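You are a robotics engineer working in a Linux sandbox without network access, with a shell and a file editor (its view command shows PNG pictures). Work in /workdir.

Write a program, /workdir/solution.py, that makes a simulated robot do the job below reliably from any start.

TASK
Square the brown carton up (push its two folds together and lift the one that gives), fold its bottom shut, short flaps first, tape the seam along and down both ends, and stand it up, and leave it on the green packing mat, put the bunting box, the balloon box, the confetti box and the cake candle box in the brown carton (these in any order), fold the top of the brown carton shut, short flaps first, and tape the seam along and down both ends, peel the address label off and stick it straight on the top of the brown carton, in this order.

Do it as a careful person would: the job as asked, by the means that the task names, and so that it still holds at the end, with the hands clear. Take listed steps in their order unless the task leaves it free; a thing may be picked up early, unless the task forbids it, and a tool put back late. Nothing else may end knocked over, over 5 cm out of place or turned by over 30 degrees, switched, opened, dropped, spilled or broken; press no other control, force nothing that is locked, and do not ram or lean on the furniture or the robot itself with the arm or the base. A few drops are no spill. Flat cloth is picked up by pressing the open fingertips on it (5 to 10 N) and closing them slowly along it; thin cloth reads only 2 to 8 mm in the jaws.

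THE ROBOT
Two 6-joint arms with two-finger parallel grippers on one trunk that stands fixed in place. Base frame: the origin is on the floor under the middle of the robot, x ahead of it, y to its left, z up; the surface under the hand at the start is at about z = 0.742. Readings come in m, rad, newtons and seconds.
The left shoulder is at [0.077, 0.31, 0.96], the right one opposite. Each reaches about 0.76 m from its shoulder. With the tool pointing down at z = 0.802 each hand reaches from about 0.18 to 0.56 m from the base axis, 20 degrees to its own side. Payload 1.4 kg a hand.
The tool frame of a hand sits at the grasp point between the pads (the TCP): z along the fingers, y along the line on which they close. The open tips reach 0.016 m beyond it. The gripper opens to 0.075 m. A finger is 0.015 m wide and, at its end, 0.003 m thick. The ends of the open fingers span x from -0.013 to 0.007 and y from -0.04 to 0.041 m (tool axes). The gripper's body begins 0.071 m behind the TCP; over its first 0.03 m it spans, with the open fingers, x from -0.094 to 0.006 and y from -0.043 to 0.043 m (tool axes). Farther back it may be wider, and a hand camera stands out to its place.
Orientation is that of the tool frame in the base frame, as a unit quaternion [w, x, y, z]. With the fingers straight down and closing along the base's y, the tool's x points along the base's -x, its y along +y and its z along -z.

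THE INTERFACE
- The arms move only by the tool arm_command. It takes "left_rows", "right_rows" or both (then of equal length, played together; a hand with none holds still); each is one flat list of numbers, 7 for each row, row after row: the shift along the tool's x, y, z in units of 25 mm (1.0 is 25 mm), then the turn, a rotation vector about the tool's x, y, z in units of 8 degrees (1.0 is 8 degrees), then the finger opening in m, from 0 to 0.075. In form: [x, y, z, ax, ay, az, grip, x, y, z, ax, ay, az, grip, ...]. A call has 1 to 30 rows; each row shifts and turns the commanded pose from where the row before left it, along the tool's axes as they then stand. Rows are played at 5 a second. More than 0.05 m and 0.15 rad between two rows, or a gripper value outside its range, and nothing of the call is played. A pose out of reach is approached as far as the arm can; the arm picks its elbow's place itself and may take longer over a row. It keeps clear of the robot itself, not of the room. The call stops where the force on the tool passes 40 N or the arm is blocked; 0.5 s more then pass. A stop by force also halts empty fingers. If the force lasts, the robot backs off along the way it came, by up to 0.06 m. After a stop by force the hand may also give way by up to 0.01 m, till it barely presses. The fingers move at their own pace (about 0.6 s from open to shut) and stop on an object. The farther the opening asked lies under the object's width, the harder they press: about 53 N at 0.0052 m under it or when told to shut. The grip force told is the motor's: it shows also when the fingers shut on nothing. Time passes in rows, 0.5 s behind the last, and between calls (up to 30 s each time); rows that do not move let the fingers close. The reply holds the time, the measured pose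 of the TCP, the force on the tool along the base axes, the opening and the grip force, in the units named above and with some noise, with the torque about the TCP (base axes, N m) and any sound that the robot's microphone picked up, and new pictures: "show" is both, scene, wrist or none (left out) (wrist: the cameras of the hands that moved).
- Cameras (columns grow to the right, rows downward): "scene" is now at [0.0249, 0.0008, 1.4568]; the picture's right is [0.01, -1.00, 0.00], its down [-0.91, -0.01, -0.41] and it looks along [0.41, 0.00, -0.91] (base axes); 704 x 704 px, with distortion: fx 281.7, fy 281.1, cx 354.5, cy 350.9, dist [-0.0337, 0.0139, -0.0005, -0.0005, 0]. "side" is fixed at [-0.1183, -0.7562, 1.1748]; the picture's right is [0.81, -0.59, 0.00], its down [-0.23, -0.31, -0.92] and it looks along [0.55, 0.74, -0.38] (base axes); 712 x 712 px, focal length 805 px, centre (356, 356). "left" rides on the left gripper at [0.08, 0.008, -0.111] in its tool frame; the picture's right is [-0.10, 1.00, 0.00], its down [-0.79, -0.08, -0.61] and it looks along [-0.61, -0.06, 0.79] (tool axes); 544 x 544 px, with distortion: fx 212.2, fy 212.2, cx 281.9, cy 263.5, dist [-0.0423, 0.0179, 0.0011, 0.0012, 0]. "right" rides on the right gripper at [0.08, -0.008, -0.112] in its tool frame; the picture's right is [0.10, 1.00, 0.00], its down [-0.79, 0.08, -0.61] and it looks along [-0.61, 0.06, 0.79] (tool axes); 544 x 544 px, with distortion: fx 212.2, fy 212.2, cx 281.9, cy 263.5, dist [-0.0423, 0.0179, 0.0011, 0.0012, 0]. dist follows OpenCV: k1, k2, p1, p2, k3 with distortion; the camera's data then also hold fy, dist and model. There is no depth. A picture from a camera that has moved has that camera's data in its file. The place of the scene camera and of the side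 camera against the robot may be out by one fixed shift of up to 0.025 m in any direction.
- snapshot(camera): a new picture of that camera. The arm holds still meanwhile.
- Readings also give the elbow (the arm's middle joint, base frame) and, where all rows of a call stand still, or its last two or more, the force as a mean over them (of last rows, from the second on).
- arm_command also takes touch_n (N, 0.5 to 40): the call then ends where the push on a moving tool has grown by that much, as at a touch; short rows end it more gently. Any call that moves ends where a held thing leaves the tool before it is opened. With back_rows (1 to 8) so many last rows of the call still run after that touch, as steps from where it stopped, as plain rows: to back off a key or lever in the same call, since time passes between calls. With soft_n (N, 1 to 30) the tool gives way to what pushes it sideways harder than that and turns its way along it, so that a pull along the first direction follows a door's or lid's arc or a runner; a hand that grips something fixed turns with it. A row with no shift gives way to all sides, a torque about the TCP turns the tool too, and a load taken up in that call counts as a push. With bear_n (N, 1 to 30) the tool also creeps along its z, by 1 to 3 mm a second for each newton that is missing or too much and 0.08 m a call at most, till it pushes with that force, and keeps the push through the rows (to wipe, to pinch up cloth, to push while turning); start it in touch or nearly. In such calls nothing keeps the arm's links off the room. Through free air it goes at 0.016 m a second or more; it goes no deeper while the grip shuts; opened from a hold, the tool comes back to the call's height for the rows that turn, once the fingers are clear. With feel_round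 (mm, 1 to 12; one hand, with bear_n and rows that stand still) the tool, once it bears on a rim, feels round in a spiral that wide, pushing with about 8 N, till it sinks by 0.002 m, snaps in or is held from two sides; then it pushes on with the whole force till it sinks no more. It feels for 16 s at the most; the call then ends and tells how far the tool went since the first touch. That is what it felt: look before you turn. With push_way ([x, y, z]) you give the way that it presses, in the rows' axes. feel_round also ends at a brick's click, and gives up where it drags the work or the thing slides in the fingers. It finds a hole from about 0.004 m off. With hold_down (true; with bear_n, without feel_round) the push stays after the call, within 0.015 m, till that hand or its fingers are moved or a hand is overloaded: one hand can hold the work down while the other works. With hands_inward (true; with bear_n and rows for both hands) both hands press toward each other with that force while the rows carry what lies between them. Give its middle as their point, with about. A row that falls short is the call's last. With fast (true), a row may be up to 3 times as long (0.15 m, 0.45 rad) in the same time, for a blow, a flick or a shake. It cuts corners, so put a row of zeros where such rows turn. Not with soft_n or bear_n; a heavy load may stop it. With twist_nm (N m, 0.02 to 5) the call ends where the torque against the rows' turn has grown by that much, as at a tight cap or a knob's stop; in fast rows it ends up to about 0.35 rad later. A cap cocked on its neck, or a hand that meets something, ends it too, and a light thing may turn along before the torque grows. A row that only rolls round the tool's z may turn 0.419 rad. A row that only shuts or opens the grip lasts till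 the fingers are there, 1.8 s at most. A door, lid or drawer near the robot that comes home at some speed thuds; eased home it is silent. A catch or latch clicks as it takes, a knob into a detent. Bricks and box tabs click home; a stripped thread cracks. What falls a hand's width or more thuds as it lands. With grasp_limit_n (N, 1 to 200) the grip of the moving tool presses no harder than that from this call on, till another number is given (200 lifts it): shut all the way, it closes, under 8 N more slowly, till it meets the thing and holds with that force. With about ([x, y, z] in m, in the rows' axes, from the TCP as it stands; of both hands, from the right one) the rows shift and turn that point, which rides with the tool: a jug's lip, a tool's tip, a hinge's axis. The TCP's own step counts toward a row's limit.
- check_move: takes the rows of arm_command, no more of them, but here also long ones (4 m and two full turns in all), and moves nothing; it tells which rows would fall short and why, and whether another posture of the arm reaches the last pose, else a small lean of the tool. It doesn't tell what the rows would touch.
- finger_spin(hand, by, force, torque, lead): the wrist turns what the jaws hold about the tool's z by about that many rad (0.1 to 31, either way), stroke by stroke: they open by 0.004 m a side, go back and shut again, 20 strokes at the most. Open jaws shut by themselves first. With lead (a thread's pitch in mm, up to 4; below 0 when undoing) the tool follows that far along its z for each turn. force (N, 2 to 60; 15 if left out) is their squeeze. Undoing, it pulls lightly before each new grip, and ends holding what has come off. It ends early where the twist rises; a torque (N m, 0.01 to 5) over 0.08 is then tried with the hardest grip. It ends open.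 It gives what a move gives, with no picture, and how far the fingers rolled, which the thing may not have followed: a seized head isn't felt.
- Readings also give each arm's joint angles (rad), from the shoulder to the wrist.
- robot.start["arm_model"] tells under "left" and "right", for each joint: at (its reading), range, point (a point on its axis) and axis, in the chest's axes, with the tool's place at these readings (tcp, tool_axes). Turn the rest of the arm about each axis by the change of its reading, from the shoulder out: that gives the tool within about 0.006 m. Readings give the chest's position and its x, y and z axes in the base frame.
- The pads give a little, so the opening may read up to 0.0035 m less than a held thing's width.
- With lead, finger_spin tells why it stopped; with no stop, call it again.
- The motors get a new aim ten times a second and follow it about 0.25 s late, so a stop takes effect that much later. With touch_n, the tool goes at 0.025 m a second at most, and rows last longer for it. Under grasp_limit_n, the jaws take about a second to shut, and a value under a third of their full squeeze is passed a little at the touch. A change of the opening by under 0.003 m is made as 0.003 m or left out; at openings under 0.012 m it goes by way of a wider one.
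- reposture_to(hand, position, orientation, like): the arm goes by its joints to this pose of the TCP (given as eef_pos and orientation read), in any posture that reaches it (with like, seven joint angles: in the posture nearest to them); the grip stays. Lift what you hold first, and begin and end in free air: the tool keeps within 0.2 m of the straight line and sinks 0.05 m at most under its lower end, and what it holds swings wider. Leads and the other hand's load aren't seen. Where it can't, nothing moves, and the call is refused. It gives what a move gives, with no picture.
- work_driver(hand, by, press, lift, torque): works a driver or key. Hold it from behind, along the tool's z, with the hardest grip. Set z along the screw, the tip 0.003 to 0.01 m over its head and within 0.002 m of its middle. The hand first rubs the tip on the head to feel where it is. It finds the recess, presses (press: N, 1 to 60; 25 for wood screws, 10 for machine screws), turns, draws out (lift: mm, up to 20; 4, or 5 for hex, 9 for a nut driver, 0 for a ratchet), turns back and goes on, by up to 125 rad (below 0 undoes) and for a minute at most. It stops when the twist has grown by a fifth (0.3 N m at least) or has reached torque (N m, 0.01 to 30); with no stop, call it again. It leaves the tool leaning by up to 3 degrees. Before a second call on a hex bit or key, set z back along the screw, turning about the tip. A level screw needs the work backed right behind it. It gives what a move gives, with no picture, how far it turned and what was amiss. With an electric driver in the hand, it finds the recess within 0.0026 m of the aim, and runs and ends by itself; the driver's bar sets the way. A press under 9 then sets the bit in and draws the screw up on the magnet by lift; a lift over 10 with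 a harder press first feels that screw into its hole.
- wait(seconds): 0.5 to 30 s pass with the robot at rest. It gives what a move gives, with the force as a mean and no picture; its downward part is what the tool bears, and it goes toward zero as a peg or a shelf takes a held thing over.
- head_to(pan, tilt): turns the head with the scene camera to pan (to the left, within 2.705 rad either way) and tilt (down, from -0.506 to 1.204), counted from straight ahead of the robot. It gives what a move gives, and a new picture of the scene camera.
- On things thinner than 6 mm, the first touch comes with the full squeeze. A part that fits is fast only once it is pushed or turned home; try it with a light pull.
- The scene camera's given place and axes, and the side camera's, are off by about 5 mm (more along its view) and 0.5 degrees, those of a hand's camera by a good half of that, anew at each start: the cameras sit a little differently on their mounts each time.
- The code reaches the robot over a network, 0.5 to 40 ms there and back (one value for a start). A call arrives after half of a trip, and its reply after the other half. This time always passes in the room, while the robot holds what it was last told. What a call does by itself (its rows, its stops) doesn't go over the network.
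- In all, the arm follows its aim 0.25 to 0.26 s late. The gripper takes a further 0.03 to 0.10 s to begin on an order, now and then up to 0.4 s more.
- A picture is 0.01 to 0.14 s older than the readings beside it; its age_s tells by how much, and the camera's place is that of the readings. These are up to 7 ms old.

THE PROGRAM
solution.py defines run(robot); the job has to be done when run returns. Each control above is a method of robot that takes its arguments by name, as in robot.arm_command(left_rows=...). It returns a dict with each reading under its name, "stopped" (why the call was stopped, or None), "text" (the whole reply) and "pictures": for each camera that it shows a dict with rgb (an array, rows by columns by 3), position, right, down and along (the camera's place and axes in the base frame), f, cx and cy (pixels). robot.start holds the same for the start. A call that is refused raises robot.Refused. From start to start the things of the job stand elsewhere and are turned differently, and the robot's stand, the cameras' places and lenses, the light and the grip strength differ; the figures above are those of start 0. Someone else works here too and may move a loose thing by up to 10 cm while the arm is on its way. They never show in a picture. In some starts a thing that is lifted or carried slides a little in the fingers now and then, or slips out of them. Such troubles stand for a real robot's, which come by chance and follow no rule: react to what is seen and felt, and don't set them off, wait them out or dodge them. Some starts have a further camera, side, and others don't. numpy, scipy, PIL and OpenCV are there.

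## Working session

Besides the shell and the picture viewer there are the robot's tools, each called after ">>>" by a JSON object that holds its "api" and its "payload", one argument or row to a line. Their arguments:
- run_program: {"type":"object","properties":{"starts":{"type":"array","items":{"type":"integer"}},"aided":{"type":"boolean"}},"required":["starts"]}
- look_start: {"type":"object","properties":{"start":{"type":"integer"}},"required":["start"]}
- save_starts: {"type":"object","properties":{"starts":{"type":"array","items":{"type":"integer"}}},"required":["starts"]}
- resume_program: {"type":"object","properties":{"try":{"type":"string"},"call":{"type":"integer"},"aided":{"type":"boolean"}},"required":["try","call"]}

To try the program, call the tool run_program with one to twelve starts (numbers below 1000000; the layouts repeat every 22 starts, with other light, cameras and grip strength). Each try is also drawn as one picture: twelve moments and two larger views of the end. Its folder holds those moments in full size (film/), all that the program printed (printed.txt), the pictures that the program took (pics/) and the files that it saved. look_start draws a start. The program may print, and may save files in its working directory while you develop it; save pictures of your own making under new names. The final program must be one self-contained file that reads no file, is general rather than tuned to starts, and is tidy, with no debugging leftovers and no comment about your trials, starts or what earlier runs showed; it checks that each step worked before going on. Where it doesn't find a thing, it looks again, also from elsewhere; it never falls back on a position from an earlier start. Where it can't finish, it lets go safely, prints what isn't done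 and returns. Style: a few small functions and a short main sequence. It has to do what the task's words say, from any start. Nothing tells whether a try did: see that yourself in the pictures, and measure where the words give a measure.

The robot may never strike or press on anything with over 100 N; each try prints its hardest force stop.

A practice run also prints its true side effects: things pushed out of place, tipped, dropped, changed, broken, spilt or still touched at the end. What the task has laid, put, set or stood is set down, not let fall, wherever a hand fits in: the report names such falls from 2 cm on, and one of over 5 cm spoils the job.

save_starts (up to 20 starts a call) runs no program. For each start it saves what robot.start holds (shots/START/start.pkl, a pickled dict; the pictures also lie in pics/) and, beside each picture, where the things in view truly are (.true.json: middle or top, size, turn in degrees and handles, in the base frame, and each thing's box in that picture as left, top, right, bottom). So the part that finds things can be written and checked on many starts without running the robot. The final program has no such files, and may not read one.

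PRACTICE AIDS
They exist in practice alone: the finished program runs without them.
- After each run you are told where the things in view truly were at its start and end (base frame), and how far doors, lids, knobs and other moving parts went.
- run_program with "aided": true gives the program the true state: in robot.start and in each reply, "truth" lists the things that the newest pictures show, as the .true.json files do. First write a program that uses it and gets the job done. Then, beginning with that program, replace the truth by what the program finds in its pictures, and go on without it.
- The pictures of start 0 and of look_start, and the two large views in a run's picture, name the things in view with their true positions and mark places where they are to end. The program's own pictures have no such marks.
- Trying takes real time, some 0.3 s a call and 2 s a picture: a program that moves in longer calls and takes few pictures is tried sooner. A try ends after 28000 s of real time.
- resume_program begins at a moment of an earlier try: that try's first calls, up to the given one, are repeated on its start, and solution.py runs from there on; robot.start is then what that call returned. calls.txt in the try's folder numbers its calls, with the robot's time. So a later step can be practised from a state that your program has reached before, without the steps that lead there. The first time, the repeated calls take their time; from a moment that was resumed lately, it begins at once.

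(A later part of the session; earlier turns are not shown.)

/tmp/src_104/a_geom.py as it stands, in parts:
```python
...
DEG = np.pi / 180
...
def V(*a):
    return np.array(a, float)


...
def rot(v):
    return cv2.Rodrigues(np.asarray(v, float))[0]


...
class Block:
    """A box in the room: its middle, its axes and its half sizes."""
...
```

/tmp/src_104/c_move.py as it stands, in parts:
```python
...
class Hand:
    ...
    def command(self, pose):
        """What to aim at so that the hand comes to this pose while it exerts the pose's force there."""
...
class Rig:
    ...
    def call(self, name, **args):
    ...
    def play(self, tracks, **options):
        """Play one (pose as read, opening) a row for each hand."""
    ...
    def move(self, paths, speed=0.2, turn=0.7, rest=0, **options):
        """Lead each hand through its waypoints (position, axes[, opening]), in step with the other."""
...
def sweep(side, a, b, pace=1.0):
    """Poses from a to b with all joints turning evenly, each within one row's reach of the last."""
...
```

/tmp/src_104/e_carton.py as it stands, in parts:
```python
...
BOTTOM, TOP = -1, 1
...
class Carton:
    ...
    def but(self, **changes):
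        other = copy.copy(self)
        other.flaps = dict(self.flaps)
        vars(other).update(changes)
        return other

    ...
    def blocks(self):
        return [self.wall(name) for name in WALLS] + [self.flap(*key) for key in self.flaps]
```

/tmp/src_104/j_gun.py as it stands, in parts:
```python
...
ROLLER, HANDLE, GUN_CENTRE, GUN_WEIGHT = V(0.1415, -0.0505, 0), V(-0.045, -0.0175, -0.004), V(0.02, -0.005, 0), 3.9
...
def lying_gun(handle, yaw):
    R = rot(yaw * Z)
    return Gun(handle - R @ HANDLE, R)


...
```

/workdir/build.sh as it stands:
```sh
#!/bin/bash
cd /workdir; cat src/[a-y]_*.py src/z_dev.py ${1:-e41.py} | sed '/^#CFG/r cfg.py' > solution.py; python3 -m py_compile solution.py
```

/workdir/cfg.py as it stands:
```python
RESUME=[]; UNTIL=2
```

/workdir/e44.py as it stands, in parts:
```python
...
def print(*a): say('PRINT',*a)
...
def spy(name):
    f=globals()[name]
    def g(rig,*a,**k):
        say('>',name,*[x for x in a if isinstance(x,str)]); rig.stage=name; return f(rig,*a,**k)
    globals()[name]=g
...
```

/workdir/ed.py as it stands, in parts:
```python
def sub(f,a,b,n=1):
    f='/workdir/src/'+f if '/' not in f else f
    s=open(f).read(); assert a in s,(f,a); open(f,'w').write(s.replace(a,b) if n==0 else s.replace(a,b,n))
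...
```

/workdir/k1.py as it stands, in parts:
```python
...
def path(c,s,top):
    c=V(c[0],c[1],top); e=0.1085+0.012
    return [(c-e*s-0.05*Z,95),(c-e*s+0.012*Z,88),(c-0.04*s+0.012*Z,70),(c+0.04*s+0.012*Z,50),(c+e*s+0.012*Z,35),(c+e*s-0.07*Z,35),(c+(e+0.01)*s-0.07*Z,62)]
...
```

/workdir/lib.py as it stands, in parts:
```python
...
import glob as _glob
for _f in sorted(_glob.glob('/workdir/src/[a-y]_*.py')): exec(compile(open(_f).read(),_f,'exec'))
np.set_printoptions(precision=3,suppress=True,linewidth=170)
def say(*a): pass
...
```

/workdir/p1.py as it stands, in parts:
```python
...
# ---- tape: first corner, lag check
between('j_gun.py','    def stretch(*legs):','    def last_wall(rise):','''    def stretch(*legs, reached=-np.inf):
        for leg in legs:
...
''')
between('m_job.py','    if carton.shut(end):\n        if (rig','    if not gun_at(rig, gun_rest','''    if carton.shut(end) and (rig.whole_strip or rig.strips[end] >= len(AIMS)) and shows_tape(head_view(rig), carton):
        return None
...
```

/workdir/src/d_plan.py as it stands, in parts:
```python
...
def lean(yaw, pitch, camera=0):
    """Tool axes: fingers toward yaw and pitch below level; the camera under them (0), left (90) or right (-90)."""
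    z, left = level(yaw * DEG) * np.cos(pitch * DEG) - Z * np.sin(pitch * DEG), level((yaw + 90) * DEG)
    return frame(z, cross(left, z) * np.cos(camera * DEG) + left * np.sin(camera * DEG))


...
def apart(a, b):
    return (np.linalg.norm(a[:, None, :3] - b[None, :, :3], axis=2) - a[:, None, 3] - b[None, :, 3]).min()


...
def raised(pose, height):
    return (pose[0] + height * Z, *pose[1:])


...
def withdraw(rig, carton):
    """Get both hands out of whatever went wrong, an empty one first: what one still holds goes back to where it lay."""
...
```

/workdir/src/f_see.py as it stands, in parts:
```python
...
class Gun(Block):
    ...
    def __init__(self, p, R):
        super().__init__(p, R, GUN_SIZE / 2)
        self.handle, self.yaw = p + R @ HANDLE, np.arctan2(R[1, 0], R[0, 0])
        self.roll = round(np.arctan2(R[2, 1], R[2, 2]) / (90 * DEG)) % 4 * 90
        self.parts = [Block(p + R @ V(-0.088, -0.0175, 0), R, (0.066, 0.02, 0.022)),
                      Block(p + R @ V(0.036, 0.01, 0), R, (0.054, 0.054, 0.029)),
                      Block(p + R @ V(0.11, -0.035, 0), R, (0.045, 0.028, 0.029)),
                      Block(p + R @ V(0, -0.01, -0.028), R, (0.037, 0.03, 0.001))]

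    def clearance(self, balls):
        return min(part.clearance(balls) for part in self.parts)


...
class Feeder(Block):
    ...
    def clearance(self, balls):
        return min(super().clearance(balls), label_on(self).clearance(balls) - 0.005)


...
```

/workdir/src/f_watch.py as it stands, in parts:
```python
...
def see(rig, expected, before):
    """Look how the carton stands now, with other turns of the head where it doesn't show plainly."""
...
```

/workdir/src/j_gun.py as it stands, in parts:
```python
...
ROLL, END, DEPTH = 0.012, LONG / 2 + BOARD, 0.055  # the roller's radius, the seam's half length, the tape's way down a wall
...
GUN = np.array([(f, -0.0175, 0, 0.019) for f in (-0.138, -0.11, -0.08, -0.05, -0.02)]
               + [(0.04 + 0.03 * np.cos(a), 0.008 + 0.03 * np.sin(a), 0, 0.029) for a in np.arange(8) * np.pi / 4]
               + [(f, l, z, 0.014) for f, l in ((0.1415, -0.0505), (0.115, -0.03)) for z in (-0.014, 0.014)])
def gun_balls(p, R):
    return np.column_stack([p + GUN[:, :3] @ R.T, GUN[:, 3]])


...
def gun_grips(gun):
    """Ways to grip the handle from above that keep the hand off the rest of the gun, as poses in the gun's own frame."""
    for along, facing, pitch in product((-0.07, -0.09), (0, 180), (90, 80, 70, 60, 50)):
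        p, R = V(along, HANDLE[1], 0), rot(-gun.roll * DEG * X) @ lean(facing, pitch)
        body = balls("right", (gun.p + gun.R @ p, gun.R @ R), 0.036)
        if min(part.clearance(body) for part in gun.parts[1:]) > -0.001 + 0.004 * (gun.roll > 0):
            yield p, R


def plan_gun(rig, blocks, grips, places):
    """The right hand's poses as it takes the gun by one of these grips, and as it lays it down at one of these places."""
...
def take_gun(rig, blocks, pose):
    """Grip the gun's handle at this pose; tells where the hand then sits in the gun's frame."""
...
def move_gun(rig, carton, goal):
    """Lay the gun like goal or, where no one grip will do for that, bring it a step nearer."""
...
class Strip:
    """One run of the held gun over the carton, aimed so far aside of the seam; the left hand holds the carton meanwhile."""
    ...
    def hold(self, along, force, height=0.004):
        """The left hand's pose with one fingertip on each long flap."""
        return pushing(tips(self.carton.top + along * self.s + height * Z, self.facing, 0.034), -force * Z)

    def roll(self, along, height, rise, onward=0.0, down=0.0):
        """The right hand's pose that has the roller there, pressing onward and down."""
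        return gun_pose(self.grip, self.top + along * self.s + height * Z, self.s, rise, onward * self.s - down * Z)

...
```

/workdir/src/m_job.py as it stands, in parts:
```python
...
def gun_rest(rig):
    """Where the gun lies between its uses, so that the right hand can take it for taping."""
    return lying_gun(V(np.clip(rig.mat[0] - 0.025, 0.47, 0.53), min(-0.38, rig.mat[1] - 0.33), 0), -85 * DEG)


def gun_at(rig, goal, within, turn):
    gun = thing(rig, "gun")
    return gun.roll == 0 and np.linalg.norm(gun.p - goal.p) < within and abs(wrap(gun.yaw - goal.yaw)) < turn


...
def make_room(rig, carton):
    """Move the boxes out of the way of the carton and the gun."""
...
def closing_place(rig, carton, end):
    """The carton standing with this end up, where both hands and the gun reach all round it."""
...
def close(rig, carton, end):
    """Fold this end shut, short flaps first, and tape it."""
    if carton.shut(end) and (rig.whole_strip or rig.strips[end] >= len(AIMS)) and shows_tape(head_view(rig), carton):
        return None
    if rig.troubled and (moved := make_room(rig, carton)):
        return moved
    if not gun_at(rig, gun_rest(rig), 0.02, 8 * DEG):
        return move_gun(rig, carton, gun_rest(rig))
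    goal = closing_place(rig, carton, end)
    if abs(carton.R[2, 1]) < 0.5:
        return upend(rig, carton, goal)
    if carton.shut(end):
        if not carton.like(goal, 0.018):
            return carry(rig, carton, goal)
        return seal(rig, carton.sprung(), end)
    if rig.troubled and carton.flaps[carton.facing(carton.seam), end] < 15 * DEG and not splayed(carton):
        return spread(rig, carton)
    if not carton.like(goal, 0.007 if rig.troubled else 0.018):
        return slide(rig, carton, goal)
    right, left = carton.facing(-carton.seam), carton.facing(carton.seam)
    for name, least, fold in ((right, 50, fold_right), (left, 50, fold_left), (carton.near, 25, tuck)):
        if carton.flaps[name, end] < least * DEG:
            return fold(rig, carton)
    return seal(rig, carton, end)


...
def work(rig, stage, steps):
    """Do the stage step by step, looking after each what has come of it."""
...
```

```bash
cd /workdir && cat > /tmp/p3.py <<'E'
import sys; sys.path.insert(0,'/workdir')
from ed import sub
F='j_gun.py'
sub(F,'product((-0.07, -0.09), (0, 180)','product((-0.07, -0.09, -0.11), (0, 180)')
sub(F,'''        if min(part.clearance(body) for part in gun.parts[1:]) > -0.001 + 0.004 * (gun.roll > 0):''','''        if min(apart(body, gun_balls(gun.p, gun.R)[5:]), gun.parts[-1].clearance(body)) > 0.002:''')
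F='m_job.py'
sub(F,'''    if rig.troubled and (moved := make_room(rig, carton)):
        return moved
    if not gun_at''','''    if rig.troubled % 2 and (moved := make_room(rig, carton)):
        return moved
    if not gun_at''')
E
python3 /tmp/p3.py && python3 - <<'E'
import os; os.chdir('/workdir')
from lib import *
for r in (0,90,180,270):
    g=lying_gun(V(.5,-.4,0),0,r); out=[]
    for p,R in gun_grips(g): z=(rot(g.roll*DEG*X)@R)[:,2]; out.append('%.0f/%.0f'%(p[0]*1000,np.arctan2(-z[2],z[0])/DEG))
    print(r,out)
E
python3 k45.py 9 30 26 5 32 36 2 10| cut -c1-300
sed -n '1,/^def hang_steps/p' e44.py | sed '$d' | sed 's/UNTIL=3/UNTIL=1/' > e45.py; cat >> e45.py <<'E'
def gtruth(rig,tag):
    rig.call('snapshot',camera='scene'); t=rig.robot.now.get('red tape gun'); g=rig.things.get('gun')
    say('   GUN',tag,'pic',rig.robot.n,'true',t and (t['centre'],t['yaw'],t['tilt'],t['handles']),'| own',g and (g.roll,g.p-rig.off,round(g.yaw/DEG)))
def recover(rig,carton):
    gtruth(rig,'step')
    if rig.troubled%2 and (m:=make_room(rig,carton)): return m
    if not gun_at(rig,gun_rest(rig),0.02,8*DEG): return move_gun(rig,carton,gun_rest(rig))
for n in 'drag_gun carry_gun'.split(): spy(n)
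def trials(rig):
    rnd=np.random.default_rng(int(rig.robot.start['left_eef_pos'][0]*1e4)); right=rig.right
    work(rig,recover,6)
    for rep in range(3):
        c=closing_place(rig,rig.carton.but(skew=90*DEG),BOTTOM if rep!=1 else TOP); blocks=rig.carton.blocks(); gun=rig.things['gun']; strip=Strip(rig,c,0)
        lying=plan_gun(rig,blocks,[(HANDLE,lean(180,90))],[gun])[0]; strip.grip=take_gun(rig,blocks,lying)
        rig.move({right:[raised(lying,0.1)[:2]]},speed=0.1)
        ready=strip.roll(-END-0.04,-DEPTH,90); f=rnd.uniform(0.5,1.0)
        track=[(p,0.0) for p in sweep('right',right.aim,right.command(ready))]; n=int(len(track)*f)
        try: rig.play({right:track[:n]+[(p,0.06) for p,_ in (track[n:]+track[-1:]*3)[:3]]})
        except Failed as t: say('stop',t)
        say('TRIAL drop',rep,'%.2f'%f); right.hold(); rig.call('wait',seconds=1.5)
        withdraw(rig,rig.carton); see(rig,rig.carton,rig.carton); rig.troubled=1
        try: work(rig,recover,9); say('TRIAL ok')
        except Failed as t: say('TRIAL FAILED',t); return
E
echo 'RESUME=[]' > cfg.py; ./build.sh e45.py
```

```text
0 ['-70/90', '-70/80', '-70/70', '-70/60', '-70/50', '-70/90', '-70/100', '-70/110', '-70/120', '-90/90', '-90/80', '-90/70', '-90/60', '-90/50', '-90/90', '-90/100', '-90/110', '-90/120', '-110/90', '-110/80', '-110/70', '-110/60', '-110/50', '-110/90', '-110/100', '-110/110', '-110/120']
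90 ['-70/70', '-70/60', '-70/50', '-70/90', '-90/80', '-90/70', '-90/60', '-90/50', '-90/90', '-90/100', '-110/90', '-110/80', '-110/70', '-110/60', '-110/50', '-110/90', '-110/100']
180 ['-70/90', '-70/80', '-70/70', '-70/60', '-70/50', '-70/90', '-70/100', '-70/110', '-70/120', '-90/90', '-90/80', '-90/70', '-90/60', '-90/50', '-90/90', '-90/100', '-90/110', '-90/120', '-110/90', '-110/80', '-110/70', '-110/60', '-110/50', '-110/90', '-110/100', '-110/110', '-110/120']
270 ['-70/80', '-70/70', '-70/60', '-70/50', '-70/90', '-70/100', '-70/110', '-70/120', '-90/90', '-90/80', '-90/70', '-90/60', '-90/50', '-90/90', '-90/100', '-90/110', '-90/120', '-110/90', '-110/80', '-110/70', '-110/60', '-110/50', '-110/90', '-110/100', '-110/110', '-110/120']
9 mat 0.535 6s 90(0.66 -0.29 163) 90(0.51 -0.34 163) 90(0.51 -0.38 163) 90(0.50 -0.34 163) 0(0.51 -0.38 155) 0(0.51 -0.38 -85) OK
30 mat 0.535 10s 270(0.72 -0.27 -173) 270(0.63 -0.34 -173) 270(0.59 -0.34 -173) 270(0.62 -0.37 -173) 270(0.59 -0.34 -173) 270(0.62 -0.37 -173) 270(0.59 -0.34 -173) 270(0.62 -0.37 -173) 270(0.59 -0.34 -173) LOOP
26 mat 0.585 4s 270(0.67 -0.28 173) FAIL there is no room for the right hand ['set_aside', 'choose'] []
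5 mat 0.435 5s 90(0.69 -0.33 162) 90(0.53 -0.33 162) 90(0.45 -0.33 162) 0(0.47 -0.28 155) 0(0.47 -0.38 -85) OK
32 mat 0.535 4s 90(0.69 -0.35 150) 90(0.53 -0.35 150) 90(0.49 -0.35 150) 0(0.51 -0.38 155) 0(0.51 -0.38 -85) OK
36 mat 0.485 6s 90(0.69 -0.30 162) 90(0.53 -0.30 162) 90(0.49 -0.31 162) 0(0.57 -0.38 125) 0(0.47 -0.38 -85) OK
2 mat 0.485 9s 180(0.55 -0.44 110) 270(0.52 -0.48 -115) 0(0.52 -0.33 -85) 0(0.47 -0.38 -85) OK
10 mat 0.535 12s 180(0.49 -0.41 86) box 180(0.49 -0.41 86) 270(0.61 -0.43 -85) 270(0.46 -0.38 -85) 0(0.51 -0.38 -85) OK
```

```bash
cd /workdir && python3 - <<'E'
from ed import sub
sub('f_see.py','Block(p + R @ V(0, -0.01, -0.028), R, (0.037, 0.03, 0.001))','Block(p + R @ V(0, -0.01, -0.033), R, (0.037, 0.03, 0.007))')
E
./build.sh e45.py
```

```text
(no output)
```

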